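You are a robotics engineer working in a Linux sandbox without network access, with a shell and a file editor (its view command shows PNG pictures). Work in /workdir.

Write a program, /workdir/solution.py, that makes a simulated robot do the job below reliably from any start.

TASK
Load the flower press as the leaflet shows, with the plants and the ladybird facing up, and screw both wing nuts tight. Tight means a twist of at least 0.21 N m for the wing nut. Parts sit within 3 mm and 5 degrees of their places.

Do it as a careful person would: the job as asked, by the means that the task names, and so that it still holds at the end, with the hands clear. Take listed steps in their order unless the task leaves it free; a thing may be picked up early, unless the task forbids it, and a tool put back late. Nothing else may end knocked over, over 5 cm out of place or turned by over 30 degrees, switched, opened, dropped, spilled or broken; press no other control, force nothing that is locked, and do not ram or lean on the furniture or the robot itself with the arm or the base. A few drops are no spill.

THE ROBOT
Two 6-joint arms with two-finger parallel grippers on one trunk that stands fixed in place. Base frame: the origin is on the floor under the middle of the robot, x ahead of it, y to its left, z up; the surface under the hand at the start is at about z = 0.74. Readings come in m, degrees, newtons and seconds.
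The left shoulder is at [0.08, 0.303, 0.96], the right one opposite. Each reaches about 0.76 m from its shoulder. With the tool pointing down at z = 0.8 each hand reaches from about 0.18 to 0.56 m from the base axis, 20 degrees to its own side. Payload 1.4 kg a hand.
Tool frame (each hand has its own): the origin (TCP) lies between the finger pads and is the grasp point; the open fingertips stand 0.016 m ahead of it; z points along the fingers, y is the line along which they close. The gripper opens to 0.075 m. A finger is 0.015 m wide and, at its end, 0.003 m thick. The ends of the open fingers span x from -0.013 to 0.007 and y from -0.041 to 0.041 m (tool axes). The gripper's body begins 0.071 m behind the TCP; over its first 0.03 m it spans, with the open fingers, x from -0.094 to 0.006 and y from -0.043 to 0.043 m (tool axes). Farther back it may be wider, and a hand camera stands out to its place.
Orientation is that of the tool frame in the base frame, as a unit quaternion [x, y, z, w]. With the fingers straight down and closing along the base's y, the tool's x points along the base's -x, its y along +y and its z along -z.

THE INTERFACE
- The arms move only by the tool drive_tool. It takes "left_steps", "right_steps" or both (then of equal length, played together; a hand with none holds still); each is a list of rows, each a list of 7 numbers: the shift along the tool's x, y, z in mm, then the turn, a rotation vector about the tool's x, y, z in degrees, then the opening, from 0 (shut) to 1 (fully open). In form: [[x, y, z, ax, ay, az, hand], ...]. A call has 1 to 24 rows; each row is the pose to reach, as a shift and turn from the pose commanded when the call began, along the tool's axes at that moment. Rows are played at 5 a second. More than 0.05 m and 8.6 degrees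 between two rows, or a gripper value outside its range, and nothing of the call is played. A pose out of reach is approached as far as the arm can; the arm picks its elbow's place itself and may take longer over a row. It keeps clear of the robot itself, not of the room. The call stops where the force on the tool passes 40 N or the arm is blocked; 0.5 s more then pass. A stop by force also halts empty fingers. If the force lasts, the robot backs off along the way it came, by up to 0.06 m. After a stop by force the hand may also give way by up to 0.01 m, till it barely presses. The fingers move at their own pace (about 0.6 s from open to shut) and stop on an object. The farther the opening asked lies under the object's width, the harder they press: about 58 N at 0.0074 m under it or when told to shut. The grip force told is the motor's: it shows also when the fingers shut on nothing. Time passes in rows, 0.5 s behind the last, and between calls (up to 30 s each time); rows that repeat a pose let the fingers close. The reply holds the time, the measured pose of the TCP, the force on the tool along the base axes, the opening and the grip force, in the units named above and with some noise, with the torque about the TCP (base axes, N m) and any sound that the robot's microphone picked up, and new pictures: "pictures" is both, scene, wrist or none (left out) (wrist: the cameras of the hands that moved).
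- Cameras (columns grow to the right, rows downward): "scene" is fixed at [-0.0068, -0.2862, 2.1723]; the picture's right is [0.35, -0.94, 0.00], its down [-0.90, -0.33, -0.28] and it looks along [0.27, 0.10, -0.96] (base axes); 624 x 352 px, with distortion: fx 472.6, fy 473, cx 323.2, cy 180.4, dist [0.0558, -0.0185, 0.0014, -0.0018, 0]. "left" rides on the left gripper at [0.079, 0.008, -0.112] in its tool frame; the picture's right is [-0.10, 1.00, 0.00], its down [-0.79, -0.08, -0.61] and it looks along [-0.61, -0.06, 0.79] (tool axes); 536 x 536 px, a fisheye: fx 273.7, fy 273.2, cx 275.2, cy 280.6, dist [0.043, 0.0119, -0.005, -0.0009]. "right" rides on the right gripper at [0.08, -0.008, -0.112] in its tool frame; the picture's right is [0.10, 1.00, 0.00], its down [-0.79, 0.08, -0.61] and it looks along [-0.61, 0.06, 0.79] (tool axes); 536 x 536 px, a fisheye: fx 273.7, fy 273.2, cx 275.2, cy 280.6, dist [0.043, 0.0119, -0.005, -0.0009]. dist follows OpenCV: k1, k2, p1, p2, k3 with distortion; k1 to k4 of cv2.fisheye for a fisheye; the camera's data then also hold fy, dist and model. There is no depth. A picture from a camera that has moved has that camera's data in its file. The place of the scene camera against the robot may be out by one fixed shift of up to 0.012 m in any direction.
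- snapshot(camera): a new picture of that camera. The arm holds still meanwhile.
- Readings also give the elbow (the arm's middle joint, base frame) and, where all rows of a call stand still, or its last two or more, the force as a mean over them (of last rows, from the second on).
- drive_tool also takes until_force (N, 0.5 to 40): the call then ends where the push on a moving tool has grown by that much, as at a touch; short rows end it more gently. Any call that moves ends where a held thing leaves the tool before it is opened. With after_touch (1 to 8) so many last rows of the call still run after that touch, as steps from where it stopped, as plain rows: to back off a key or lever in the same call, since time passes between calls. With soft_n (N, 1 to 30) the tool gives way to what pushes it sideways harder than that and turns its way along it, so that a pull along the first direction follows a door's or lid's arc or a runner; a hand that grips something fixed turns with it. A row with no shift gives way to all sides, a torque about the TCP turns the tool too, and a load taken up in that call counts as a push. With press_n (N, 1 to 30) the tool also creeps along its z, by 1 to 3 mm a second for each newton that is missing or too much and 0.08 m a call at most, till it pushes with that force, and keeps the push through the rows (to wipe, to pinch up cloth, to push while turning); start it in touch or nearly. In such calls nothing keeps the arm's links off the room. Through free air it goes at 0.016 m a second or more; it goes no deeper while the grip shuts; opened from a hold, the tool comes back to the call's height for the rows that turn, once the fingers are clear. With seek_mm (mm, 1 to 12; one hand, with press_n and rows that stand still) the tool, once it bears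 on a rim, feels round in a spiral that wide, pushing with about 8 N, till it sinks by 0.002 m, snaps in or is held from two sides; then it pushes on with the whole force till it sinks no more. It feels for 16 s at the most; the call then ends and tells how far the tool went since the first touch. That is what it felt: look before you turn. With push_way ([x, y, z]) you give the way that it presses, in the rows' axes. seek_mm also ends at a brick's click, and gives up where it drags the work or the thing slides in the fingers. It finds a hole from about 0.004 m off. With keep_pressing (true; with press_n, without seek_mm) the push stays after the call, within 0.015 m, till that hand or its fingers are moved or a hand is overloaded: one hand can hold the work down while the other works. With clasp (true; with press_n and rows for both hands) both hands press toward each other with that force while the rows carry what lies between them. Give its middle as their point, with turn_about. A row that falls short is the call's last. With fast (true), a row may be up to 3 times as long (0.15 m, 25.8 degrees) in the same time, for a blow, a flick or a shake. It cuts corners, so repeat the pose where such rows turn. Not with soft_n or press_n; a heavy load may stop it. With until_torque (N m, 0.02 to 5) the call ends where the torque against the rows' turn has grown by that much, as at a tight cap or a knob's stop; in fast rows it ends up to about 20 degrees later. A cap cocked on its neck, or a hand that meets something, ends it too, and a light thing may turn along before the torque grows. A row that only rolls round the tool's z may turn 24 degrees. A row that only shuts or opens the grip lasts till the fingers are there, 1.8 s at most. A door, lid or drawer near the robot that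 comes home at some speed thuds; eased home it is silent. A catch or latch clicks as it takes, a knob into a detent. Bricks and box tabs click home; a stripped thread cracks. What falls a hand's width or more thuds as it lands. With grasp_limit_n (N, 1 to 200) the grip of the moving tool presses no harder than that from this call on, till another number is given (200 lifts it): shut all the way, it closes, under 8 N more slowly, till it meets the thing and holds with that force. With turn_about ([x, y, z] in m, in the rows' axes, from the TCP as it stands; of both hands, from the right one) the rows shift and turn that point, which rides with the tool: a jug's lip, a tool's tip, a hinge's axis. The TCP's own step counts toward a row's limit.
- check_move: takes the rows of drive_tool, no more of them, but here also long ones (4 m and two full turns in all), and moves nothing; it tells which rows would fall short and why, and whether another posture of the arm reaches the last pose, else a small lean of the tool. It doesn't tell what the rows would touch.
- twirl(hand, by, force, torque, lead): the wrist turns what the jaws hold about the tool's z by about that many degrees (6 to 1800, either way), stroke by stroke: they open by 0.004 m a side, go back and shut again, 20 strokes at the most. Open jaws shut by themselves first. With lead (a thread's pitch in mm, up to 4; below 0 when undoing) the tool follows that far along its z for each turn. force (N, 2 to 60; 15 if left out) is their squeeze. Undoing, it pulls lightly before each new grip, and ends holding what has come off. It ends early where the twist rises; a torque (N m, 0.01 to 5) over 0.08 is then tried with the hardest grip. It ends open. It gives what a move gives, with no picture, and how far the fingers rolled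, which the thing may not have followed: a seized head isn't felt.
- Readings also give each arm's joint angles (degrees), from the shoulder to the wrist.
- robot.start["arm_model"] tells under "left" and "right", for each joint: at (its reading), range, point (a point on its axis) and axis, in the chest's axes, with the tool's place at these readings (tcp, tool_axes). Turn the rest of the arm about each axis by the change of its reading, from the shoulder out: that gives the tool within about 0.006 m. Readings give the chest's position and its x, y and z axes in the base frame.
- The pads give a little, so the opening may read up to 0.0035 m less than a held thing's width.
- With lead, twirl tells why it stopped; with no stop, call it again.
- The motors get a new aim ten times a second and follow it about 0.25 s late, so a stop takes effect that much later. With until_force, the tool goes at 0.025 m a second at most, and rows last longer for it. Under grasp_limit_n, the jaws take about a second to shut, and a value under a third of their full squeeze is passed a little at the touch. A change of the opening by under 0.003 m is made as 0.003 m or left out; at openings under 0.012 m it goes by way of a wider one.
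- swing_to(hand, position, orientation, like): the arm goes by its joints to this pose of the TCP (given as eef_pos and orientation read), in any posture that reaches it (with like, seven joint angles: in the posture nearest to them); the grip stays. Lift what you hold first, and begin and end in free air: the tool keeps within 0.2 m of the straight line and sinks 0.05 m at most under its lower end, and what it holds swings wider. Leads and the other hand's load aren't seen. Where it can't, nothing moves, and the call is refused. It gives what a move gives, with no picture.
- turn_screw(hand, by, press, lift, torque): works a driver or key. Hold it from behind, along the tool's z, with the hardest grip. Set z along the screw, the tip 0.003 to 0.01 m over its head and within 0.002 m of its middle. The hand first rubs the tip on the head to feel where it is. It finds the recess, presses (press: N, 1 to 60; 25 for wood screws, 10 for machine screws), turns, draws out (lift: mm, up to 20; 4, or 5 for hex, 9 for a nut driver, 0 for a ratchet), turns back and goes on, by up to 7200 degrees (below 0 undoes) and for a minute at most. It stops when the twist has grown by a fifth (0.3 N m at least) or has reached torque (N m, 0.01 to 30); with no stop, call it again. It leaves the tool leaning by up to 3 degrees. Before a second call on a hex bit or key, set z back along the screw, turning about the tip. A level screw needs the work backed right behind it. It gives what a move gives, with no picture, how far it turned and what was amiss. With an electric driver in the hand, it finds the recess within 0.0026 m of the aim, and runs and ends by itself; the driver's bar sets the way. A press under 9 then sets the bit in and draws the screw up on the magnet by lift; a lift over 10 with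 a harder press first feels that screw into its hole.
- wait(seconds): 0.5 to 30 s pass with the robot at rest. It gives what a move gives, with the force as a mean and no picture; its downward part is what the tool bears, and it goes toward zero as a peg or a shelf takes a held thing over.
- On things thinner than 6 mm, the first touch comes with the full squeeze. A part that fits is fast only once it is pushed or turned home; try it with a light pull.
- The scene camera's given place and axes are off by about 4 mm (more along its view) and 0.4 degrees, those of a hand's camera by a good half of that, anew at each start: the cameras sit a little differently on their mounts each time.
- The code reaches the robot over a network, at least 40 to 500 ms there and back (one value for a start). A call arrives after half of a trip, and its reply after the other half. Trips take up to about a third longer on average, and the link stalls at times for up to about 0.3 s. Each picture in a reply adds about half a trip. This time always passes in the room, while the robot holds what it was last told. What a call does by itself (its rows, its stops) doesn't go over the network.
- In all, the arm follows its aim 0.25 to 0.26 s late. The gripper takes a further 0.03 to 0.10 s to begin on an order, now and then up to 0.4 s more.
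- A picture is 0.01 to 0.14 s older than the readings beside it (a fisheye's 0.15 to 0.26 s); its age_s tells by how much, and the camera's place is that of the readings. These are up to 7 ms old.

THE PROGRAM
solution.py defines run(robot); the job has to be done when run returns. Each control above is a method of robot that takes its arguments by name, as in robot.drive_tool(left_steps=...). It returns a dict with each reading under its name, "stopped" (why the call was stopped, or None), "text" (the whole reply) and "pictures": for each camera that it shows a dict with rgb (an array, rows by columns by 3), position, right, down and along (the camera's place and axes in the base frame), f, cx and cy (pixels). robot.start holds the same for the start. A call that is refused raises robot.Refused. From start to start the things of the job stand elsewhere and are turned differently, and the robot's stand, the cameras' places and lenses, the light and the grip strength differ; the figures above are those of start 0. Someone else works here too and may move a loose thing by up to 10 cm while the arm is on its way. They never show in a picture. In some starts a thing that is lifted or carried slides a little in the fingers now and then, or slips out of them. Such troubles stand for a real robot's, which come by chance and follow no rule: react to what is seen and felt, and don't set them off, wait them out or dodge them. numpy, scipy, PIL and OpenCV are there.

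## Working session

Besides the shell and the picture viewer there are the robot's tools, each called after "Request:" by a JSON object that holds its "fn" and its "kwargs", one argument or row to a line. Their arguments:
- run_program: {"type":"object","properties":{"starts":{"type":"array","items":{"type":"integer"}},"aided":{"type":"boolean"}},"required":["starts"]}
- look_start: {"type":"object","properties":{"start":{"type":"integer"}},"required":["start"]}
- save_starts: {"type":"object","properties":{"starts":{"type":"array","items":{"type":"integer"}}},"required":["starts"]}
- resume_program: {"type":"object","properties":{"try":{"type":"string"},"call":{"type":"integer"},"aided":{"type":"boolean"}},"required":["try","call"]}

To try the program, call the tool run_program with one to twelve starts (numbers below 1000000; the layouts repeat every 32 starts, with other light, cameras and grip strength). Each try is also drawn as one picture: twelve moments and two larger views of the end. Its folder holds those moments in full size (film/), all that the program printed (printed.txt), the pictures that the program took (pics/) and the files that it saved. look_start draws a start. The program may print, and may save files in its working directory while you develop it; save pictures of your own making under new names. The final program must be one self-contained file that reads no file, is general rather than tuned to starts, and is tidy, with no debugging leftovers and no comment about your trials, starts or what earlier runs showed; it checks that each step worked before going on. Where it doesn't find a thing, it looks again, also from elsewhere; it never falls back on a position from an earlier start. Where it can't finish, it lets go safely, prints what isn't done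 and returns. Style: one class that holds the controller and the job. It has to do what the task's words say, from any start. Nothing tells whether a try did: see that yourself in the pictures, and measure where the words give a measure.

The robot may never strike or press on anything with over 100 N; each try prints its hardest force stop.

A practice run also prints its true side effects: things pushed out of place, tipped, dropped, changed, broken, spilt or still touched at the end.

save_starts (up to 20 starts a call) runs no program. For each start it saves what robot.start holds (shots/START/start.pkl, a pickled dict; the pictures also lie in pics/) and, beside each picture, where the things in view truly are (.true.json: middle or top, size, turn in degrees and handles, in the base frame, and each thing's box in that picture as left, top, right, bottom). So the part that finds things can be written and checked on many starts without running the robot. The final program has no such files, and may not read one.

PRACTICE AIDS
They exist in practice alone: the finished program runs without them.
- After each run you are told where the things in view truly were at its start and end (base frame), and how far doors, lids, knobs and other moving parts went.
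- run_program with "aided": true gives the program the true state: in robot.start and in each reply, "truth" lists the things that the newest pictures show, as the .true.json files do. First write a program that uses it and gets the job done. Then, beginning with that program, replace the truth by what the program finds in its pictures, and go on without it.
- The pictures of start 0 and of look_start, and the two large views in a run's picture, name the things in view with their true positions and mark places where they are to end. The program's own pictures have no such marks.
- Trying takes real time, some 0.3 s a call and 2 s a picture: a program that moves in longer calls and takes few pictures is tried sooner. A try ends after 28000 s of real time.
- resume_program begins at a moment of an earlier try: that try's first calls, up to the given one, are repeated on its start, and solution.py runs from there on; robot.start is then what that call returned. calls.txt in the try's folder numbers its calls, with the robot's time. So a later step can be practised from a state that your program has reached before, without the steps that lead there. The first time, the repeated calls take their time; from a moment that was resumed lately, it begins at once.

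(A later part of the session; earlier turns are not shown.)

```bash
cd /workdir && cat src/b_vision.py
```

```text
# ---------------------------------------------------------------- pictures

def project(view, points):
    """The pixels of points given in the fisheye camera's frame."""
    radius = np.hypot(points[..., 0], points[..., 1])
    angle = np.arctan2(radius, points[..., 2])
    a2, k = angle * angle, view.dist
    scale = angle * (1 + a2 * (k[0] + a2 * (k[1] + a2 * (k[2] + a2 * k[3])))) / np.maximum(radius, 1e-12)
    return points[..., :2] * scale[..., None] * view.focal + view.centre


def sample(image, pixels, mode=cv2.INTER_LINEAR, border=0):
    pixels = np.asarray(pixels, np.float32)
    grid = pixels.reshape(-1, pixels.shape[-2], 2)
    values = cv2.remap(image, grid[..., 0], grid[..., 1], mode,
                       borderMode=cv2.BORDER_CONSTANT, borderValue=border)
    return values.reshape(pixels.shape[:-1] + image.shape[2:])


def is_hidden(view, pixels):
    return sample(view.hidden, pixels, cv2.INTER_NEAREST, 1) > 0


def hide(view, corners, margin):
    """Marks the pixels of a convex body, given by its corners in the camera's frame, as hidden."""
    share = np.linspace(0, 1, 9)[:, None, None, None]
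    points = corners[None, :, None] * share + corners[None, None, :] * (1 - share)
    outline = cv2.convexHull(np.round(project(view, points.reshape(-1, 3))).astype(np.int32))
    cv2.fillConvexPoly(view.hidden, outline, 1)
    cv2.polylines(view.hidden, [outline], True, 1, 2 * margin + 1)


def make_view(picture, mount, opening):
    """A picture with its colours and with the pixels that the hand itself covers."""
    rgb = np.asarray(picture["rgb"], np.float32)
    smooth = np.log(cv2.GaussianBlur(rgb, (0, 0), 1.0) + 6)
    view = SimpleNamespace(
        focal=np.array([picture["f"], picture["fy"]]), centre=np.array([picture["cx"], picture["cy"]]),
        dist=np.array(picture["dist"]), image=cv2.GaussianBlur(rgb, (0, 0), 0.6),
        colour=np.ascontiguousarray(smooth[..., ::2] - smooth[..., 1:2]))
    rows, columns = np.mgrid[:rgb.shape[0], :rgb.shape[1]]
    across, down = (columns - view.centre[0]) / view.focal[0], (rows - view.centre[1]) / view.focal[1]
    view.hidden = ((np.hypot(across, down) > 1.067) | ((down > 0.32) & (abs(across) < 0.62))).astype(np.uint8)
    finger = np.array([(0.001, 0, 0.016), (-0.008, 0, 0.016), (0.001, 0.004, 0.016), (0.006, 0, -0.005),
                       (-0.085, 0, -0.066), (0.006, 0, -0.066), (0.006, 0.028, -0.066),
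                       (0.006, 0.022, -0.045), (0.006, 0.008, -0.01)]) + [0, opening / 2, 0]
    for side in (-1, 1):
        hide(view, transform(inverse(mount), finger * [1, side, 1]), 5)
    return view


def plan_view(view, height, centre, size, pitch):
    """The picture laid out on a level plane: grid points, their pixels, and which are seen."""
    xs, ys = (c + np.arange(-s / 2, s / 2, pitch) for c, s in zip(centre, size))
    points = np.dstack([*np.meshgrid(xs, ys), np.full((len(ys), len(xs)), height)])
    pixels = project(view, transform(inverse(view.camera), points))
    rays = points - view.camera[:3, 3]
    steep = np.hypot(rays[..., 0], rays[..., 1]) < -2.2 * rays[..., 2]
    return points, pixels, steep & ~is_hidden(view, pixels)


def table_grey(view, fallback):
    """The table's colour in this picture: the commonest colour that is nearly grey."""
    _, pixels, seen = plan_view(view, TABLE, (0.5, -0.3), (0.5, 0.7), 0.005)
    colours = sample(view.colour, pixels)[seen]
    grey = np.array(fallback, float)
    for reach in (0.16, 0.1, 0.06):
        near = np.linalg.norm(colours - grey, axis=1) < reach
        if near.sum() < 100:
            break
        grey = np.median(colours[near], axis=0)
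    return grey


def slab_candidates(view, target):
    """Rough poses of slab-sized rectangles of a target colour, or of any colour, each with its colour."""
    pitch = 0.003
    points, pixels, seen = plan_view(view, TABLE + 0.014, (0.48, -0.29), (0.72, 0.96), pitch)
    colours = sample(view.colour, pixels) - view.grey
    coloured = np.linalg.norm(colours, axis=2) > 0.12
    if target is not None:
        coloured &= np.linalg.norm(colours - target, axis=2) < 0.11
    coloured = coloured.astype(np.float32)
    coloured = cv2.morphologyEx(coloured, cv2.MORPH_CLOSE, np.ones((3, 3), np.uint8))
    signed = ((2 * coloured - 1) * seen).astype(np.float32)
    xs, ys = np.meshgrid(*[np.arange(-35, 36) * pitch] * 2)
    angles = np.arange(-180, 0, 5)
    scores = []
    for angle in angles:
        c, s = np.cos(np.radians(angle)), np.sin(np.radians(angle))
        outside = np.maximum(abs(c * xs + s * ys) - LENGTH / 2, abs(c * ys - s * xs) - WIDTH / 2)
        inner, rim = outside < -0.003, (outside > 0.005) & (outside < 0.016)
        kernel = (inner / inner.sum() - rim / rim.sum()) / 2
        scores.append(cv2.filter2D(signed, -1, kernel.astype(np.float32), borderType=cv2.BORDER_CONSTANT))
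    best, which = np.max(scores, axis=0), np.argmax(scores, axis=0)
    found = []
    while best.max() > 0.4 and len(found) < 8:
        at = np.unravel_index(best.argmax(), best.shape)
        T = pose(rot("z", angles[which[at]]), (*points[at][:2], TABLE))
        local = abs(transform(inverse(T), points))
        inner = (local[..., 0] < LENGTH / 2 - 0.008) & (local[..., 1] < WIDTH / 2 - 0.005) & seen
        best[(local[..., 0] < 0.1) & (local[..., 1] < 0.03)] = 0
        if inner.sum() > 100:
            found.append((T, main_colour(colours[inner])))
    return found


def main_colour(colours):
    centre = np.median(colours, axis=0)
    for _ in range(2):
        distance = np.linalg.norm(colours - centre, axis=1)
        centre = np.median(colours[distance <= np.median(distance)], axis=0)
    return centre


def straight_edge(a, b, outward, count, sigma):
    a, b = np.array(a, float), np.array(b, float)
    share = (np.arange(count)[:, None] + 0.5) / count
    along = (b - a) / np.linalg.norm(b - a)
    return np.c_[a + share * (b - a), np.tile([*along, *outward, sigma], (count, 1))]


def round_edge(centre, radius, angles, sigma):
    c, s, zero = np.cos(angles), np.sin(angles), 0 * angles
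    return np.c_[centre + radius * np.c_[c, s, zero], -s, c, zero, c, s, zero, zero + sigma]


def slab_outline(eye, bottom, top, fine, focal):
    """Edge points of a slab as seen from eye: rows of point, tangent, outward normal, pixel sigma."""
    corners = np.array([[1, -1], [1, 1], [-1, 1], [-1, -1]]) * [LENGTH / 2, WIDTH / 2]
    edges = []
    for a, b in zip(corners, np.roll(corners, -1, axis=0)):
        length = np.linalg.norm(b - a)
        along = (b - a) / length
        outward = np.array([along[1], -along[0], 0])
        facing = (eye[:2] - a) @ outward[:2]
        side_pixels = (focal * facing * (top - bottom) / np.hypot(facing, eye[2] - top)
                       / np.linalg.norm(eye - [*(a + b) / 2, top]))
        if facing <= 0:
            levels = [(top, 0.3)]
        elif not fine:
            levels = [(max(bottom, 0), 0.5)]
        elif bottom < 0 and side_pixels < 3.5:
            levels = [(top, 0.3 + side_pixels)]
        elif bottom < 0:
            levels = [(top, 1.5)]
        elif side_pixels < 3.5:
            levels = [((bottom + top) / 2, 0.3 + side_pixels)]
        else:
            levels = [(bottom, 0.6), (top, 0.45)]
        for z, sigma in levels:
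            edges.append(straight_edge([*(a + 0.002 * along), z], [*(b - 0.002 * along), z],
                                       outward, int(length / 0.004), sigma))
    return edges


def hole_outlines(top):
    return [round_edge((x, 0, top), HOLE_RADIUS, np.arange(14) * np.pi / 7, 0.25) for x in (-HOLE_X, HOLE_X)]


def bolt_outline(eye, x, bottom):
    toward = eye[:2] - [x, 0]
    bearing, distance = np.arctan2(toward[1], toward[0]), np.linalg.norm(toward)
    top = BOLT_TOP - 0.0008
    count = int(min(8, distance * (top - bottom) / (eye[2] - bottom) / 0.0015))
    if count < 1 or distance < 2 * BOLT_RADIUS:
        return [round_edge((x, 0, top), BOLT_RADIUS, np.arange(12) * np.pi / 6, 0.3)]
    edges = [round_edge((x, 0, top), BOLT_RADIUS, bearing + np.pi + np.linspace(-1.3, 1.3, 7), 0.3)]
    for side in (-1, 1):
        angle = bearing + side * np.arccos(BOLT_RADIUS / distance)
        outward = np.array([np.cos(angle), np.sin(angle), 0])
        foot = [x, 0, 0] + BOLT_RADIUS * outward
        edges.append(straight_edge(foot + [0, 0, bottom + 0.002], foot + [0, 0, top], outward, count, 0.3))
    return edges


def find_edges(view, T, edges, reach, likeness):
    """Looks across each model edge for the nearest strong edge: its pixel, normal and weight."""
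    points = transform(T, edges[:, :3])
    pixels = project(view, points)
    along = project(view, transform(T, edges[:, :3] + 1e-4 * edges[:, 3:6])) - pixels
    along /= np.linalg.norm(along, axis=1, keepdims=True) + 1e-12
    normal = along[:, ::-1] * [-1, 1]
    outward = project(view, transform(T, edges[:, :3] + 1e-4 * edges[:, 6:9])) - pixels
    normal *= np.where((outward * normal).sum(1) < 0, -1, 1)[:, None]
    step = 0.25 if likeness is None else 0.5
    offsets = np.arange(-reach, reach + 0.01, step)
    probes = pixels[:, None] + offsets[None, :, None] * normal[:, None]
    if likeness is None:
        change = sum(side * sample(view.image, probes + (0.6 * side * normal + k * along)[:, None], cv2.INTER_CUBIC)
                     for side in (-1, 1) for k in (-0.5, 0.5)) / 2
        light = change.mean(2, keepdims=True)
        strength = np.linalg.norm(0.5 * light + 2 * (change - light), axis=2)
    else:
        strength = 20 * sum(-np.sign(k) * sample(likeness, probes + (k * normal)[:, None])
                            for k in (-2.5, -1, 1, 2.5))
    hidden = is_hidden(view, probes)
    peak = np.zeros(strength.shape, bool)
    peak[:, 1:-1] = (strength[:, 1:-1] >= strength[:, :-2]) & (strength[:, 1:-1] > strength[:, 2:])
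    merit = np.where(peak & ~hidden, strength, 0) * np.exp(-0.5 * (offsets / (0.8 * reach)) ** 2)
    rows, k = np.arange(len(edges)), np.clip(merit.argmax(1), 1, len(offsets) - 2)
    before, at, after = strength[rows, k - 1], strength[rows, k], strength[rows, k + 1]
    offset = offsets[k] + step * np.clip((before - after) / np.minimum(2 * (before - 2 * at + after), -1e-6), -0.5, 0.5)
    seen = ~hidden[:, len(offsets) // 2] & (points[:, 2] > 0)
    weight = np.where(seen & (merit[rows, k] > 0), at * at / (at * at + 36), 0)
    return pixels + offset[:, None] * normal, normal, weight, seen


def fit_edges(view, prior, doubt, model, likeness, reaches):
    """Fits a body's pose in the camera's frame to its edges, first by colour, then finely.

    doubt is the covariance of the prior pose, model gives the edges as seen from an eye.
    """
    T, trust = prior.copy(), np.linalg.inv(doubt)
    for reach, fine in [(reach, False) for reach in reaches] + [(2.5, True), (2, True), (1.5, True)]:
        edges = np.concatenate(model(inverse(T)[:3, 3], fine))
        found, normal, weight, seen = find_edges(view, T, edges, reach, None if fine else likeness)
        sigma = edges[:, 9] if fine else np.ones(len(edges))
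        for scale in (3, 3, 1.5, 1.5, 1.5):
            points = transform(T, edges[:, :3])
            pixels = project(view, points)
            slope = np.stack([((project(view, points + 1e-5 * axis) - pixels) * normal).sum(1) / 1e-5
                              for axis in T[:3, :3].T], axis=1)
            J = np.c_[np.cross(edges[:, :3], slope), slope]
            error = ((found - pixels) * normal).sum(1)
            width = scale * (sigma if fine else max(0.7, reach / 5))
            weighted = J.T * (weight / (1 + (error / width) ** 2) / (2 * sigma) ** 2)
            information = weighted @ J
            T = T @ twist(np.linalg.solve(information + trust, weighted @ error - trust @ untwist(inverse(prior) @ T)))
    good = (weight > 0.3) & (abs(error) < np.maximum(0.7, sigma))
    return SimpleNamespace(pose=T, information=information, edges=edges, good=good, seen=seen,
                           score=good.sum() / max(seen.sum(), 1))


def face_colour(view, T, height):
    """The main colour of a slab's top and the share that a pattern covers, or None where too little shows."""
    xs, ys = np.meshgrid(np.linspace(-0.075, 0.075, 31), np.linspace(-0.022, 0.022, 9))
    points = transform(T, np.dstack([xs, ys, np.full(xs.shape, height)]))
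    pixels = project(view, points)
    seen = ~is_hidden(view, pixels) & (points[..., 2] > 0)
    if seen.sum() < 40:
        return None
    colours = sample(view.colour, pixels)[seen] - view.grey
    colour = main_colour(colours)
    return colour, (abs(colours[:, 0] - colour[0]) > 0.25).mean()


def colour_likeness(view, colour):
    distance = ((view.colour - view.grey - colour) ** 2).sum(2) / (0.45 ** 2 * (colour @ colour))
    return np.exp(-0.5 * distance).astype(np.float32)


def pose_doubt(turn, move):
    return np.diag(np.r_[np.radians(turn) * np.ones(3), move * np.ones(3)] ** 2)


def hand_points(opening):
    """Points on the hand's surface in the tool's frame."""
    share = np.linspace(0, 1, 9)[:, None] ** 2
    lines = []
    for side in (-1, 1):
        for inner, outer in ((0, 0), (0.004, 0.026)):
            a, b = side * (opening / 2 + inner), side * (opening / 2 + outer)
            lines += [((0.001, a, FINGERTIP), (0.008, b, -0.066)), ((-0.008, a, FINGERTIP), (-0.088, b, -0.066))]
    for x, y, z in ((-0.094, 0.05, -0.071), (0.008, 0.05, -0.071), (-0.094, 0.05, -0.11), (0.05, 0.03, -0.085),
                    (0.075, 0.025, -0.09), (0.1, 0.025, -0.11), (0.105, 0.025, -0.135)):
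        lines += [((x, 0, z), (x, -y, z)), ((x, 0, z), (x, y, z))]
    return np.concatenate([np.array(a) + share * np.subtract(b, a) for a, b in lines])


def box_distance(box, points):
    """The distance of points from a box that stands on the table, given as pose, half sizes and top."""
    T, half_length, half_width, top = box
    local = transform(inverse(T), points)
    gaps = np.c_[abs(local[:, 0]) - half_length, abs(local[:, 1]) - half_width, points[:, 2] - top]
    return np.linalg.norm(np.maximum(gaps, 0), axis=1) + np.minimum(gaps.max(1), 0)
```

```bash
cd /workdir && cat src/c_control.py
```

```text
# What the pictures calibrate: per joint an offset, a sag per N m, a play and a slowly changing rest;
# the camera's mount; the arm's height; then x, y and heading of each slab that lies still.
OFFSET, SAG, PLAY, DRIFT, MOUNT = (slice(6 * k, 6 * k + 6) for k in range(5))
HEIGHT, FIRST_SLAB, SLAB_SLOTS = 30, 31, 10
DRIFT_SIGMA = 0.1
USUAL_TORQUES = gravity_torques(np.array([0.0, 45, 85, 50, 90, 0]))
# How far a joint lands from its aim when it is made to take a small step.
STEP_SCATTER = np.array([0.07, 0.3, 0.25, 0.18, 0.3, 0.2])


class FlowerPress:
    """The right arm's controller and the job that it does."""

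    def __init__(self, robot):
        self.robot = robot
        self.reply = robot.start
        self.joints = read_joints(robot.start)
        self.command = forward(self.joints)
        self.grip = 1.0
        self.slack = np.zeros(6)
        # How far each joint stays behind its command, going down and going up.
        self.lag = np.array([[-0.35, -1.5, -0.8, -0.45, -0.7, -0.45], [0.35, 1.0, 0.7, 0.55, 0.7, 0.6]])
        picture = robot.start["pictures"]["right"]
        axes = Rotation.from_matrix(np.array([picture["right"], picture["down"], picture["along"]]).T)
        self.told_mount = inverse(self.command) @ pose(axes.as_matrix(), picture["position"])
        sigma = np.r_[1, 2.5, 2.5, 3.5, 2, 3.5, 0, 0.15, 0.15, 0.5, 1, 0, 0.1, 0.04, 0.04, 0.06, 0.1, 0.1,
                      [DRIFT_SIGMA] * 6, [0.005] * 3, [0.0015] * 3, 0.002, [0] * 3 * SLAB_SLOTS]
        self.covariance = np.diag(sigma ** 2)
        self.state = np.zeros(len(sigma))
        self.state[SAG] = 0, 0.15, 0.1, 0.3, 0.3, 0
        self.state[PLAY] = -0.1, -0.03, -0.03, -0.03, -0.08, -0.04
        self.grey = np.array([-0.02, -0.02])
        self.view = None
        self.slabs = []
        self.base = None
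        self.stack = []
        self.held = None
        self.nuts = []
        self.rests = []
        self.turned = None

    # ------------------------------------------------------------ where the hand truly is

    def joint_error(self, q, state):
        return (state[OFFSET] + state[SAG] * (gravity_torques(q) - USUAL_TORQUES)
                + state[PLAY] * self.slack + state[DRIFT])

    def tool(self, q=None, state=None):
        q = self.joints if q is None else q
        state = self.state if state is None else state
        return shift(z=state[HEIGHT]) @ forward(q + self.joint_error(q, state))

    def mount(self, state=None):
        return self.told_mount @ twist((self.state if state is None else state)[MOUNT])

    def camera(self, state=None):
        return self.tool(state=state) @ self.mount(state)

    def joints_for(self, T):
        """The readings at which the tool is truly at T, or None."""
        true = backward(shift(z=-self.state[HEIGHT]) @ T)
        if true is None:
            return None
        return true - self.joint_error(true - self.joint_error(true, self.state), self.state)

    def margin(self, T):
        return joint_margin(self.joints_for(T))

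    # ------------------------------------------------------------ moving

    def take_reply(self, reply):
        before = self.joints
        self.reply, self.joints = reply, read_joints(reply)
        moved = self.joints - before
        self.slack = np.clip(self.slack + np.where(abs(moved) > 0.06, moved, 0) / 0.15, -1, 1)
        kept = np.exp(-np.linalg.norm(moved) / 40 - 0.02)
        self.state[DRIFT] *= kept
        self.covariance[DRIFT] *= kept
        self.covariance[:, DRIFT] *= kept
        self.covariance[DRIFT, DRIFT] += np.eye(6) * DRIFT_SIGMA ** 2 * (1 - kept ** 2)

    def play(self, commands, grip=None, picture=False, **options):
        """Plays commanded tool poses as rows; tells whether they all ran."""
        grips = np.broadcast_to(self.grip if grip is None else grip, len(commands))
        self.grip = float(grips[-1])
        for first in range(0, len(commands), 24):
            part = commands[first:first + 24]
            steps = [untwist(inverse(self.command) @ T) for T in part]
            rows = [[*map(float, 1000 * step[3:]), *map(float, np.degrees(step[:3])), float(opening)]
                    for step, opening in zip(steps, grips[first:])]
            wanted = picture and first + 24 >= len(commands)
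            self.take_reply(self.robot.drive_tool(right_steps=rows, pictures="wrist" if wanted else "none", **options))
            self.command = part[-1]
            if self.reply["stopped"]:
                self.command = forward(self.joints)
                return False
        return True

    def path(self, start, end, step):
        """Joint waypoints: a straight line over short ways, else a swing at evenly changing height."""
        a, b = forward(start)[:3, 3], forward(end)[:3, 3]
        distance = np.linalg.norm(b - a)
        count = int(np.ceil(max(distance / step, abs(end - start).max() / min(5.0, 400 * step), 1)))
        waypoints = []
        for share in np.arange(1, count) / count:
            q = start + share * (end - start)
            T = forward(q)
            axes = slice(0, 3) if distance < 0.15 else slice(2, 3)
            T[axes, 3] = (a + share * (b - a))[axes]
            straight = backward(T)
            waypoints.append(straight if joint_margin(straight) > 0 and abs(straight - q).max() < 30 else q)
        return waypoints + [end]

    def follow(self, waypoints, rest=3, learn=True, **options):
        """Drives through joint waypoints, each joint's command leading it by what its friction takes."""
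        steps = np.diff([self.joints, *waypoints], axis=0)
        lean, commands, last = np.zeros(6), [], self.command
        for q, step in zip(waypoints, steps):
            lean = np.clip(lean + step / 0.08, -1, 1)
            aim = np.clip(q + self.lag.mean(0) + lean * (self.lag[1] - self.lag[0]) / 2,
                          JOINT_LOW - [0, 0, 4, 0, 0, 0], JOINT_HIGH)
            gap = untwist(inverse(last) @ forward(aim))
            parts = int(max(np.linalg.norm(gap[3:]) / 0.045, np.degrees(np.linalg.norm(gap[:3])) / 8)) + 1
            commands += [last @ twist(gap * k / parts) for k in range(1, parts + 1)]
            last = commands[-1]
        done = self.play(commands + [last] * rest, **options)
        if done and learn and rest >= 3:
            for j in np.flatnonzero((abs(lean) == 1) & (abs(steps[-3:].sum(0)) > 0.4)):
                way = int(lean[j] > 0)
                self.lag[way, j] += 0.25 * np.clip(aim[j] - self.joints[j] - self.lag[way, j], -0.8, 0.8)
        return done

    def move(self, *targets, step=0.025, **options):
        """Moves the tool through true poses, step metres a row."""
        waypoints = [self.joints]
        for T in targets:
            q = self.joints_for(T)
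            if joint_margin(q) < 0:
                raise RuntimeError("a place is out of the hand's reach")
            waypoints += self.path(waypoints[-1], q, step)
        return self.follow(waypoints[1:], **options)

    def best_step(self, misfit):
        """The step of the fewest joints that removes a misfit of the tool's pose, and that misfit's size.

        Joints stick and then jump, so each one that moves brings an error of its own.
        """
        error, J = jacobian(lambda q: misfit(self.tool(q)), self.joints, 1e-3)
        best, cost = np.zeros(6), np.inf
        for chosen in itertools.product((False, True), repeat=6):
            A = J * chosen
            step = -np.linalg.solve(A.T @ A + 0.02 * np.eye(6), A.T @ error)
            expected = ((error + A @ step) ** 2).sum() + ((A * STEP_SCATTER) ** 2).sum() * 0.3 + 0.02 * step @ step
            if any(chosen) and expected < cost and joint_margin(self.joints + step) > 0:
                best, cost = step, expected
        return best, np.linalg.norm(error)

    def settle(self, misfit, tries=8):
        """Nudges the joints until misfit, a vector in units of its tolerances, is under 1."""
        urge = np.zeros(6)
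        for _ in range(tries):
            step, size = self.best_step(misfit)
            if size < 1:
                return True
            before = self.joints
            urge = np.where(urge * step > 0, urge, 0)
            self.follow([self.joints + step + urge], learn=False)
            stuck = (step != 0) & (abs(self.joints - before) < 0.3 * abs(step))
            urge = np.where(stuck, urge + 0.2 * np.sign(step), 0)
        return np.linalg.norm(misfit(self.tool())) < 1

    def reach(self, T, across=0.0015, height=0.002, turn=2.0, tries=6, **options):
        """Moves to a true pose and works off what the friction leaves."""
        def misfit(tool):
            error = untwist(inverse(T) @ tool)
            return np.r_[np.degrees(error[:3]) / turn, (tool[:3, 3] - T[:3, 3]) / [across, across, height]]

        self.move(T, **options)
        return self.settle(misfit, tries)

    def set_grip(self, opening, force=None, rows=4):
        options = {} if force is None else {"grasp_limit_n": force}
        self.play([self.command] * rows, grip=min(1.0, opening / FULL_OPENING), **options)
        return self.reply["right_width"]

    # ------------------------------------------------------------ finding slabs

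    def slab_pose(self, slab, state=None):
        x, y, angle = (self.state if state is None else state)[slab.slot:slab.slot + 3]
        return pose(rot("z", angle) @ slab.lean, (x, y, slab.height))

    def place_slab(self, slab, T, sigma=0.01, turn=6.0):
        """Takes a slab to lie at about T, forgetting what was known of it."""
        if not any(other is slab for other in self.slabs):
            used = [other.slot for other in self.slabs]
            slab.slot = next(k for k in range(FIRST_SLAB, len(self.state), 3) if k not in used)
            self.slabs.append(slab)
        slab.height, slab.lean = T[2, 3], rot("z", -heading(T)) @ T[:3, :3]
        own = slice(slab.slot, slab.slot + 3)
        self.state[own] = T[0, 3], T[1, 3], heading(T)
        self.covariance[own] = 0
        self.covariance[:, own] = 0
        self.covariance[own, own] = np.diag([sigma, sigma, turn]) ** 2

    def forget(self, slab):
        self.slabs = [other for other in self.slabs if other is not slab]

    def expect(self, slab):
        """A slab's expected pose in the camera's frame and that pose's derivative by the state."""
        T = inverse(self.camera()) @ self.slab_pose(slab)
        columns = [*range(FIRST_SLAB), *range(slab.slot, slab.slot + 3)]
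        _, J = jacobian(lambda state: untwist(inverse(self.camera(state) @ T) @ self.slab_pose(slab, state)),
                        self.state, 1e-5, columns)
        return T, J

    def compare(self, slab, fit):
        """How unlikely a fitted pose is for a slab, with the Kalman gain and what it applies to."""
        expected, J = self.expect(slab)
        floor = pose_doubt([0.4, 0.4, 0.05], [1.5e-4, 1.5e-4, 3e-4])
        weight = np.linalg.solve(2 * np.eye(6) + fit.information @ floor, fit.information)
        weight = np.linalg.solve(np.eye(6) + weight @ J @ self.covariance @ J.T, weight)
        error = untwist(inverse(expected) @ fit.pose)
        return error @ weight @ error, self.covariance @ J.T @ weight, error, J

    def absorb(self, slab, fit):
        """Learns from a fit. A sheet that doesn't lie flat only takes the pose found."""
        if not slab.flat:
            self.place_slab(slab, self.view.camera @ fit.pose, 0.003, 2.0)
            return True
        fit.surprise, gain, error, J = self.compare(slab, fit)
        if fit.surprise > 40:
            return False
        self.state += gain @ error
        self.covariance -= gain @ J @ self.covariance
        self.covariance = (self.covariance + self.covariance.T) / 2
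        self.view.camera = self.camera()
        return True

    def fit_slab(self, kind, T, doubt, reaches, below=0.0):
        """Fits a slab near the pose T in the camera's frame; None where too little of it shows."""
        view, top = self.view, THICKNESS[kind]
        face = face_colour(view, T, top)
        if face is None:
            return None
        colour = face[0] if np.linalg.norm(face[0] - COLOUR[kind]) < COLOUR_SPREAD else np.array(COLOUR[kind])

        def model(eye, fine):
            edges = slab_outline(eye, -below, top, fine, view.focal[0])
            if fine and kind == "base":
                edges += bolt_outline(eye, -HOLE_X, top) + bolt_outline(eye, HOLE_X, top)
            elif fine and not below:
                edges += hole_outlines(top)
            return edges

        fit = fit_edges(view, T, doubt, model, colour_likeness(view, colour), reaches)
        face = face_colour(view, fit.pose, top)
        if face is None or fit.seen.sum() < 45:
            return None
        inner = fit.seen & (abs(fit.edges[:, 0]) < LENGTH / 2 - 0.005) & (abs(fit.edges[:, 1]) < 0.01)
        fit.inner_score = fit.good[inner].sum() / max(inner.sum(), 14)
        fit.pattern = face[1]
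        fit.valid = fit.score > 0.7 and np.linalg.norm(face[0] - COLOUR[kind]) < COLOUR_SPREAD
        return fit

    def measure(self, slab, loosely=False):
        """Fits a slab in the newest picture, starting from where it is expected."""
        T, J = self.expect(slab)
        distance = np.linalg.norm(T[:3, 3])
        if distance > 0.45:
            return None
        doubt = J @ self.covariance @ J.T
        if loosely or not slab.flat:
            doubt += pose_doubt([4, 2, 1], [0.002, 0.002, 0.005])
        pixels = 3 * np.sqrt(doubt[3, 3] + doubt[4, 4] + doubt[2, 2] * 0.007) * self.view.focal[0] / distance
        reaches = [reach for reach in (12, 8, 5) if reach < 2 * pixels] + [3]
        doubt = 4 * doubt + pose_doubt(1.0, 0.001)
        if slab.kind == "base" and self.stack:
            return self.fit_stack(T, doubt, reaches)
        return self.fit_slab(slab.kind, T, doubt, reaches)

    def stack_height(self):
        return sum(THICKNESS[kind] for kind in ("base", *self.stack))

    def fit_stack(self, T, doubt, reaches):
        """Fits the loaded press: its top sheet first, then the bolts, on which that sheet has some play."""
        top = self.stack_height()
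        lift = shift(z=top - THICKNESS[self.stack[-1]])
        sheet = self.fit_slab(self.stack[-1], T @ lift, doubt, reaches, top - THICKNESS[self.stack[-1]])
        if sheet is None:
            return None
        lever = np.eye(6)
        lever[3, 1], lever[4, 0] = lift[2, 3], -lift[2, 3]
        play = pose_doubt([0.01, 0.01, 0.4], [0.0006, 0.0006, 0.0001])
        information = lever.T @ np.linalg.solve(np.eye(6) + sheet.information @ play, sheet.information) @ lever

        def model(eye, fine):
            return bolt_outline(eye, -HOLE_X, top) + bolt_outline(eye, HOLE_X, top)

        fit = fit_edges(self.view, sheet.pose @ inverse(lift), np.linalg.inv(information + np.linalg.inv(doubt)),
                        model, None, ())
        fit.information = fit.information + information
        fit.inner_score = fit.good.sum() / max(fit.seen.sum(), 14)
        fit.score, fit.pattern, fit.valid, fit.sheet = sheet.score, sheet.pattern, sheet.valid, sheet
        return fit

    def track(self, slab):
        """Whether the newest picture shows a slab where it is expected; None if that is out of view."""
        fit = slab.fit = self.measure(slab)
        if fit is not None and fit.valid and self.absorb(slab, fit):
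            slab.misses = 0
            return True
        slab.misses += fit is not None
        return None if fit is None else False

    def wanted(self, kind):
        """How many slabs of a kind should be lying about."""
        if kind == "base":
            return 1
        return LEAFLET[len(self.stack):].count(kind) - (self.held is not None and self.held.kind == kind)

    def discover(self):
        """Looks in the newest picture for the slabs that aren't known or weren't where they should be."""
        missing = [kind for kind in COLOUR
                   if sum(slab.kind == kind and not slab.misses for slab in self.slabs) < self.wanted(kind)]
        shown = {kind: self.stack[-1] if kind == "base" and self.stack else kind for kind in missing}
        for target in [None] * bool(missing) + sorted(set(shown.values())):
            for T, colour in slab_candidates(self.view, COLOUR.get(target)):
                kinds = [kind for kind in missing if np.linalg.norm(colour - COLOUR[shown[kind]]) < COLOUR_SPREAD
                         and sum(slab.kind == kind and not slab.misses for slab in self.slabs) < self.wanted(kind)]
                taken = any(slab.seen and np.linalg.norm(self.slab_pose(slab)[:2, 3] - T[:2, 3]) < 0.015
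                            for slab in self.slabs)
                if kinds and not taken:
                    self.identify(T, kinds, shown)

    def identify(self, T, kinds, shown):
        """Tells by pattern and by holes or bolts which slab lies at T, and starts tracking it."""
        slab = SimpleNamespace(kind=None, flat=True, seen=True, misses=0)
        options = []
        for kind in kinds:
            slab.kind = kind
            self.place_slab(slab, shift(z=0 if kind == "base" else REST_HEIGHT) @ T, 0.004, 3.0)
            fit = self.measure(slab, loosely=kind != "base")
            if fit is None or not fit.valid or fit.score < 0.8 or fit.inner_score < 0.6:
                continue
            if shown[kind] in ("daisy", "fern") or (shown[kind] == "ladybird") == (fit.pattern > 0.05):
                options.append((fit.score + fit.inner_score + 0.2 * (kind == "base" and bool(self.stack)), kind, fit))
        if not options:
            self.forget(slab)
            return
        _, slab.kind, slab.fit = max(options, key=lambda option: option[0])
        found = self.view.camera @ slab.fit.pose
        surprises = {}
        for height in (0,) if slab.kind == "base" else (REST_HEIGHT, 0):
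            self.place_slab(slab, pose(rot("z", heading(found)), (*found[:2, 3], TABLE + height)), 0.03)
            surprises[height] = self.compare(slab, slab.fit)[0] + 3 * (height == 0 and slab.kind != "base")
        height = min(surprises, key=surprises.get)
        self.place_slab(slab, pose(rot("z", heading(found)), (*found[:2, 3], TABLE + height)), 0.03)
        slab.flat = surprises[height] < 30
        others = [other for other in self.slabs if other is not slab and other.kind == slab.kind]
        twin = any(other.seen and np.linalg.norm(self.slab_pose(other)[:2, 3] - found[:2, 3]) < 0.015 for other in others)
        if twin or not slab.flat and (slab.kind == "base" or not -0.004 < found[2, 3] - TABLE < 0.05 or tilt(found) > 40):
            self.forget(slab)
            return
        self.absorb(slab, slab.fit)
        if len(others) >= self.wanted(slab.kind):
            self.forget(max(others, key=lambda other: other.misses))
        if slab.kind == "base":
            self.base = slab

    def look(self, search=False):
        """Takes a picture, once the arm is at rest, and measures all that it shows."""
        self.play([self.command] * 2, picture=True)
        self.study(search)

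    def study(self, search):
        self.view = view = make_view(self.reply["pictures"]["right"], self.mount(), self.reply["right_width"])
        view.camera = self.camera()
        if self.held is not None:
            self.measure_held()
        view.grey = self.grey = table_grey(view, self.grey)
        for slab in sorted(self.slabs, key=lambda slab: np.linalg.norm(self.slab_pose(slab)[:3, 3] - view.camera[:3, 3])):
            slab.seen = self.track(slab)
        if search:
            self.discover()

    def measure_held(self):
        """Measures how the sheet in the hand lies before the camera, and hides what it covers."""
        self.view.grey = self.grey
        sheet = self.held
        fit = self.fit_slab(sheet.kind, sheet.in_camera, pose_doubt(4.0, 0.005), (12, 8, 5, 3))
        sheet.fit = fit
        sheet.seen = fit is not None and fit.valid
        if sheet.seen:
            sheet.in_camera = fit.pose
        corners = [(x * LENGTH / 2, y * WIDTH / 2, z) for x in (-1, 1) for y in (-1, 1) for z in (0, THICKNESS[sheet.kind])]
        hide(self.view, transform(sheet.in_camera, corners), 3)
```

```bash
cd /workdir && cat src/d_survey.py src/e_sheets.py
```

```text
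    def watch_pose(self, point, distance, turn=0.0, lean=0.0):
        """A reachable tool pose from which a point shows well clear of the fingers, or None."""
        radial = np.degrees(np.arctan2(point[1] - ARM_FOOT[1], point[0] - ARM_FOOT[0]))
        sight = transform(self.mount(), distance * rot("x", 22)[:, 2])
        for extra, swing in itertools.product((0, 10, 20, 30, 40), (0, 30, -30)):
            R = rot("z", radial + turn + swing) @ rot("y", -lean - extra) @ DOWN
            T = pose(R, np.asarray(point) - R @ sight)
            if self.margin(T) > 6 and T[2, 3] > TABLE + 0.08:
                return T
        return None

    def park_left_hand(self):
        if self.reply["left_eef_pos"][1] < 0.3:
            self.take_reply(self.robot.swing_to(hand="left", position=[0.3, 0.36, 0.98], orientation=[0, 1, 0, 0]))

    def watch(self, x, y, distance=0.3, turn=0.0, lean=0.0):
        T = self.watch_pose((x, y, TABLE), distance, turn, lean)
        if T is not None:
            self.travel(T)
            self.look(search=True)

    def search(self, found, near=None):
        """Looks near a place from several sides, then all over the table, until found() gives something."""
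        views = [] if near is None else [(*near, 0.24, 0, 0), (*near, 0.28, 60, 0), (*near, 0.28, -60, 0)]
        closer = [(x, y, 0.24, turn, 0) for x, turn in ((0.3, 0), (0.45, 40), (0.6, -20)) for y in (-0.55, -0.3, -0.05)]
        for view in (*views, *SURVEY, *closer):
            if found():
                break
            self.watch(*view)
        return found()

    def find_slabs(self, kind, near=None):
        slabs = self.search(lambda: [slab for slab in self.slabs if slab.kind == kind and slab.misses < 2], near)
        if not slabs:
            raise RuntimeError("the %s can't be found" % NAMES[kind])
        return slabs

    # ------------------------------------------------------------ keeping clear

    def obstacles(self, spare=None):
        """Boxes round all that stands on the table, but for one thing."""
        boxes = []
        for slab in self.slabs:
            T = self.slab_pose(slab)
            if slab is self.base:
                boxes.append((T, LENGTH / 2, WIDTH / 2, TABLE + self.stack_height()))
                boxes += [(T @ shift(x), 0.005, 0.005, TABLE + BOLT_TOP) for x in (-HOLE_X, HOLE_X)]
            elif slab is not spare:
                boxes.append((T, LENGTH / 2, WIDTH / 2, slab.height + THICKNESS[slab.kind]))
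        for T in self.rests:
            boxes += [(T @ shift(x), 0.005, 0.045, TABLE + REST_HEIGHT) for x in (-0.048, 0.048)]
            boxes.append((T, 0.048, 0.045, TABLE + 0.004))
        boxes += [(nut.pose, 0.014, 0.014, TABLE + 0.018) for nut in self.nuts if nut is not spare and nut.loose]
        return boxes

    @staticmethod
    def clearance(T, opening, boxes):
        """How much room the hand has left, after an allowance that grows away from the fingertips."""
        local = hand_points(opening)
        points = transform(T, local)
        room = points[:, 2] - TABLE
        for box in boxes:
            if np.linalg.norm(box[0][:2, 3] - T[:2, 3]) < 0.28:
                room = np.minimum(room, box_distance(box, points))
        return (room - 0.0005 - 0.06 * (FINGERTIP - local[:, 2])).min()

    def raised(self, T, height):
        """T lifted by height and, where the arm can't reach that, drawn toward the robot as well."""
        inward = ARM_FOOT - T[:3, 3]
        inward = inward * [1, 1, 0] / np.hypot(*inward[:2])
        for share in np.arange(0, 2, 0.125):
            lifted = shift(*(height * (share * inward + [0, 0, 1]))) @ T
            if self.margin(lifted) > 1:
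                break
        return lifted

    def travel(self, T, height=0.075, **options):
        """Goes to T with the TCP at least so high over the table on the way."""
        here = self.tool()
        stops = [self.raised(P, TABLE + height - P[2, 3]) for P in (here, T) if P[2, 3] < TABLE + height - 0.005]
        return self.move(*[P for P in stops if self.margin(P) > 0], T, rest=4, **options)

    # ------------------------------------------------------------ sheets

    @staticmethod
    def sheet_grips(depth, rolls):
        """Tool poses in a sheet's frame that pinch its long edges, the plainest first, each with a cost."""
        grips = []
        for flip, along, pitch, roll in itertools.product((0, 180), (0, -0.015, 0.015, -0.03, 0.03),
                                                          (0, -10, 10, -20, 20, -30), rolls):
            R = rot("z", flip) @ rot("x", roll) @ rot("y", pitch) @ DOWN
            tips = np.array([(x, y, FINGERTIP) for x in (0.001, -0.008) for y in (-0.027, 0.027)]) @ R.T
            position = np.array([along, 0, -depth - abs(roll) * 0.0005]) - [*tips[:, :2].mean(0), tips[:, 2].min()]
            grips.append((abs(along) / 0.015 + abs(pitch) / 10 + abs(roll) / 2, pose(R, position)))
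        return sorted(grips, key=lambda grip: grip[0])

    def over_press(self, in_sheet, turned, height, aside=0.0):
        """The tool pose that holds a sheet level over the press."""
        return self.slab_pose(self.base) @ pose(rot("z", turned), (0, aside, height)) @ in_sheet

    def plan_sheet(self, sheet, T):
        """The best grip on a sheet at T that also serves at the press, and which way round it goes on."""
        boxes, best, lowest = self.obstacles(sheet), None, np.inf
        under = T[2, 3] - TABLE - abs(T[2, 1]) * WIDTH / 2
        rolls = (0, -4, 4, -8, 8) if under > 0.01 and sheet.kind != "ladybird" else (0,)
        for cost, grip in self.sheet_grips(min(0.005 if sheet.kind != "ladybird" else 0.002, under - 0.0002), rolls):
            if cost >= lowest:
                break
            pick = T @ grip
            margin = min(self.margin(pick), self.margin(shift(z=0.015) @ pick) + 2)
            if margin < 4 or self.clearance(shift(z=0.002) @ pick, SHEET_OPENING, boxes) < 0:
                continue
            for turned in (0, 180):
                placing = min(self.margin(self.over_press(grip, turned, z)) for z in (0.015, BOLT_TOP + 0.02))
                total = (cost + max(0, 12 - margin) / 4 + max(0, 15 - placing) / 3
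                         + (8 if self.turned not in (None, turned) else 0))
                if placing > 4 and total < lowest:
                    best, lowest = SimpleNamespace(grip=grip, turned=turned, cost=total), total
        return best

    def slide_way(self, sheet):
        """The shortest slide that brings a sheet where it can be pinched well and meets nothing on the way."""
        T = self.slab_pose(sheet)
        on_rest = sheet.flat and sheet.height > TABLE + 0.006
        level = pose(rot("z", heading(T)), (*T[:2, 3], sheet.height if on_rest else TABLE))
        outline = np.array([(x, y, 0.001) for x in np.linspace(-1, 1, 17) * LENGTH / 2 for y in (-0.027, 0, 0.027)])
        boxes = self.obstacles(sheet)

        def overlap(way):
            points = transform(shift(*way) @ level, outline)
            return sum((box_distance(box, points) < 0).sum() for box in boxes)

        ways = [length * rot("z", heading(T) + angle)[:, 0] for length in np.arange(0.02, 0.19, 0.01)
                for angle in ((90, -90) if on_rest else range(0, 360, 30))]
        free = [way for way in ways if not overlap(way)
                and max(overlap(share * way) for share in (0.25, 0.5, 0.75)) <= overlap(0 * way)]
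        for way in free:
            plan = self.plan_sheet(sheet, shift(*way * (1 - 0.012 / np.linalg.norm(way))) @ level)
            if plan is not None and plan.cost < 7:
                return way
        usable = [way for way in free if self.plan_sheet(sheet, shift(*way) @ level) is not None]
        return usable[-1] if usable else None

    def slide_sheet(self, sheet, way):
        """Slides a sheet along with the shut fingertips on its top."""
        T = self.slab_pose(sheet)
        inward = T[:3, 1] * np.sign((ARM_FOOT - T[:3, 3]) @ T[:3, 1])
        top = transform(T, [0, 0, THICKNESS[sheet.kind]])
        radial = np.degrees(np.arctan2(top[1] - ARM_FOOT[1], top[0] - ARM_FOOT[0]))
        boxes = self.obstacles(sheet)
        for nearer, lean, turn in itertools.product((0, 0.015), range(0, 65, 5), (0, 45, -45, 90, -90, 110, -110)):
            R = rot("z", radial) @ rot("y", -lean) @ rot("z", turn) @ DOWN
            tips = np.array([(x, y, FINGERTIP) for x in (0.001, -0.008) for y in (-0.003, 0.003)]) @ R.T
            touch = pose(R, top + nearer * inward - tips[tips[:, 2].argmin()])
            poses = [shift(z=0.02) @ touch, touch, shift(*way) @ touch]
            if (min(map(self.margin, poses)) > 5 and self.clearance(touch, 0, [(pose(None, top), 0.03, 0.03, top[2] - 0.002)]) > 0
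                    and min(self.clearance(shift(z=0.003) @ P, 0, boxes) for P in poses) > 0):
                break
        else:
            raise RuntimeError("the %s is out of reach" % NAMES[sheet.kind])
        self.travel(poses[0], grip=0.0)
        self.look()
        push = shift(z=-0.005)
        self.move(push @ poses[1], step=0.004, learn=False)
        self.move(push @ poses[2], step=0.004, learn=False)
        self.move(self.raised(poses[2], 0.04), step=0.01)
        self.forget(sheet)
        self.watch(*(T[:2, 3] + way[:2]), 0.22)

    def pick_sheet(self, sheet, plan):
        """Pinches a sheet by its long edges and lifts it; tells whether it is in the hand."""
        planned = self.slab_pose(sheet)
        self.travel(self.raised(planned @ plan.grip, 0.035), grip=SHEET_OPENING / FULL_OPENING)
        self.look()
        if not sheet.seen or self.margin(self.slab_pose(sheet) @ plan.grip) < 1:
            return False
        grasp = self.slab_pose(sheet) @ plan.grip
        self.reach(self.raised(grasp, 0.016), 0.003, 0.004, 3, step=0.008)
        self.reach(grasp, 0.002, 0.0015, 2, step=0.005)
        width = self.set_grip(0, SHEET_SQUEEZE, 7)
        if abs(width - WIDTH) > 0.004:
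            self.set_grip(SHEET_OPENING)
            self.move(self.raised(grasp, 0.04), step=0.01)
            return False
        sheet.in_camera = inverse(self.camera()) @ self.slab_pose(sheet)
        self.held = sheet
        self.forget(sheet)
        self.move(self.raised(self.tool(), 0.03), step=0.006, rest=0)
        return True

    def holds_sheet(self):
        return abs(self.reply["right_width"] - WIDTH) < 0.005 and self.held.seen

    def thread_sheet(self, sheet, turned):
        """Lowers the held sheet over both bolts; tells whether they came through its holes."""
        holes = np.array([(-HOLE_X, 0, 0), (HOLE_X, 0, 0)])

        def target(height, aside=0.0):
            return self.over_press(inverse(self.mount() @ sheet.in_camera), turned, height, aside)

        def offsets(tool, height):
            held = self.mount() @ sheet.in_camera
            return transform(tool @ held, holes) - transform(target(height) @ held, holes)

        def misfit(height):
            return lambda tool: np.r_[((offsets(tool, height) - nudge) / [0.0009, 0.0009, 0.004]).ravel(),
                                      (tool @ self.mount() @ sheet.in_camera)[2, 1] / 0.05]

        for attempt in range(8):
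            nudge = 0.0011 * (attempt > 1) * np.array([np.cos(2.4 * attempt), np.sin(2.4 * attempt), 0])
            views = [target(BOLT_TOP + 0.018, side * 0.048) for side in (-1, 1)]
            self.travel(max(views, key=self.margin))
            self.look()
            if not self.holds_sheet() or not self.base.seen:
                return False
            self.move(target(BOLT_TOP + 0.014), shift(*nudge) @ target(BOLT_TOP + 0.005), step=0.006)
            self.look()
            if not self.holds_sheet():
                return False
            self.settle(misfit(BOLT_TOP + 0.004))
            for depth in (-0.001, 0.002, 0.005, 0.008):
                self.move(shift(*nudge) @ target(BOLT_TOP - depth), step=0.001, learn=False)
                if depth < 0:
                    self.settle(misfit(BOLT_TOP - depth), 2)
                if offsets(self.tool(), BOLT_TOP)[:, 2].max() < -0.004:
                    below = -transform(inverse(self.mount() @ sheet.in_camera), hand_points(WIDTH))[:, 2].min()
                    self.move(target(self.stack_height() + below + 0.0005), step=0.003, learn=False)
                    return True
            self.move(target(BOLT_TOP + 0.015), step=0.004)
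        return False

    def sits_on_press(self, kind):
        """Looks whether the press now has this sheet on top, flat and on both bolts."""
        self.stack.append(kind)
        self.place_slab(self.base, self.slab_pose(self.base), 0.003, 2.0)
        self.look()
        for turn in (0, 60):
            if self.base.seen and self.base.fit.inner_score > 0.5:
                return True
            self.watch(*self.slab_pose(self.base)[:2, 3], 0.2, turn)
        if self.base.seen:
            return True
        self.stack.pop()
        return False

    def load_sheet(self, kind):
        near, failed_picks = None, 0
        for _ in range(14):
            sheet = min(self.find_slabs(kind, near), key=lambda slab: self.slab_pose(slab)[1, 3])
            near = self.slab_pose(sheet)[:2, 3]
            plan = self.plan_sheet(sheet, self.slab_pose(sheet))
            if plan is None or plan.cost > 8 or failed_picks > 1:
                way = self.slide_way(sheet)
                if way is not None:
                    self.slide_sheet(sheet, way)
                    failed_picks = 0
                    continue
                if plan is None:
                    raise RuntimeError("the %s can't be got at" % NAMES[kind])
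            if not self.pick_sheet(sheet, plan):
                failed_picks += bool(sheet.seen)
                self.forget(sheet)
                continue
            threaded = self.thread_sheet(sheet, plan.turned)
            near = self.tool()[:2, 3]
            if not threaded and self.holds_sheet():
                raise RuntimeError("the %s doesn't go onto the bolts" % NAMES[kind])
            self.set_grip(0.063)
            self.held = None
            self.move(self.raised(self.tool(), 0.04), step=0.008, rest=4)
            if np.linalg.norm(near - self.slab_pose(self.base)[:2, 3]) < 0.045 and self.sits_on_press(kind):
                self.turned = plan.turned if self.turned is None else self.turned
                return
        raise RuntimeError("the %s couldn't be loaded" % NAMES[kind])
```

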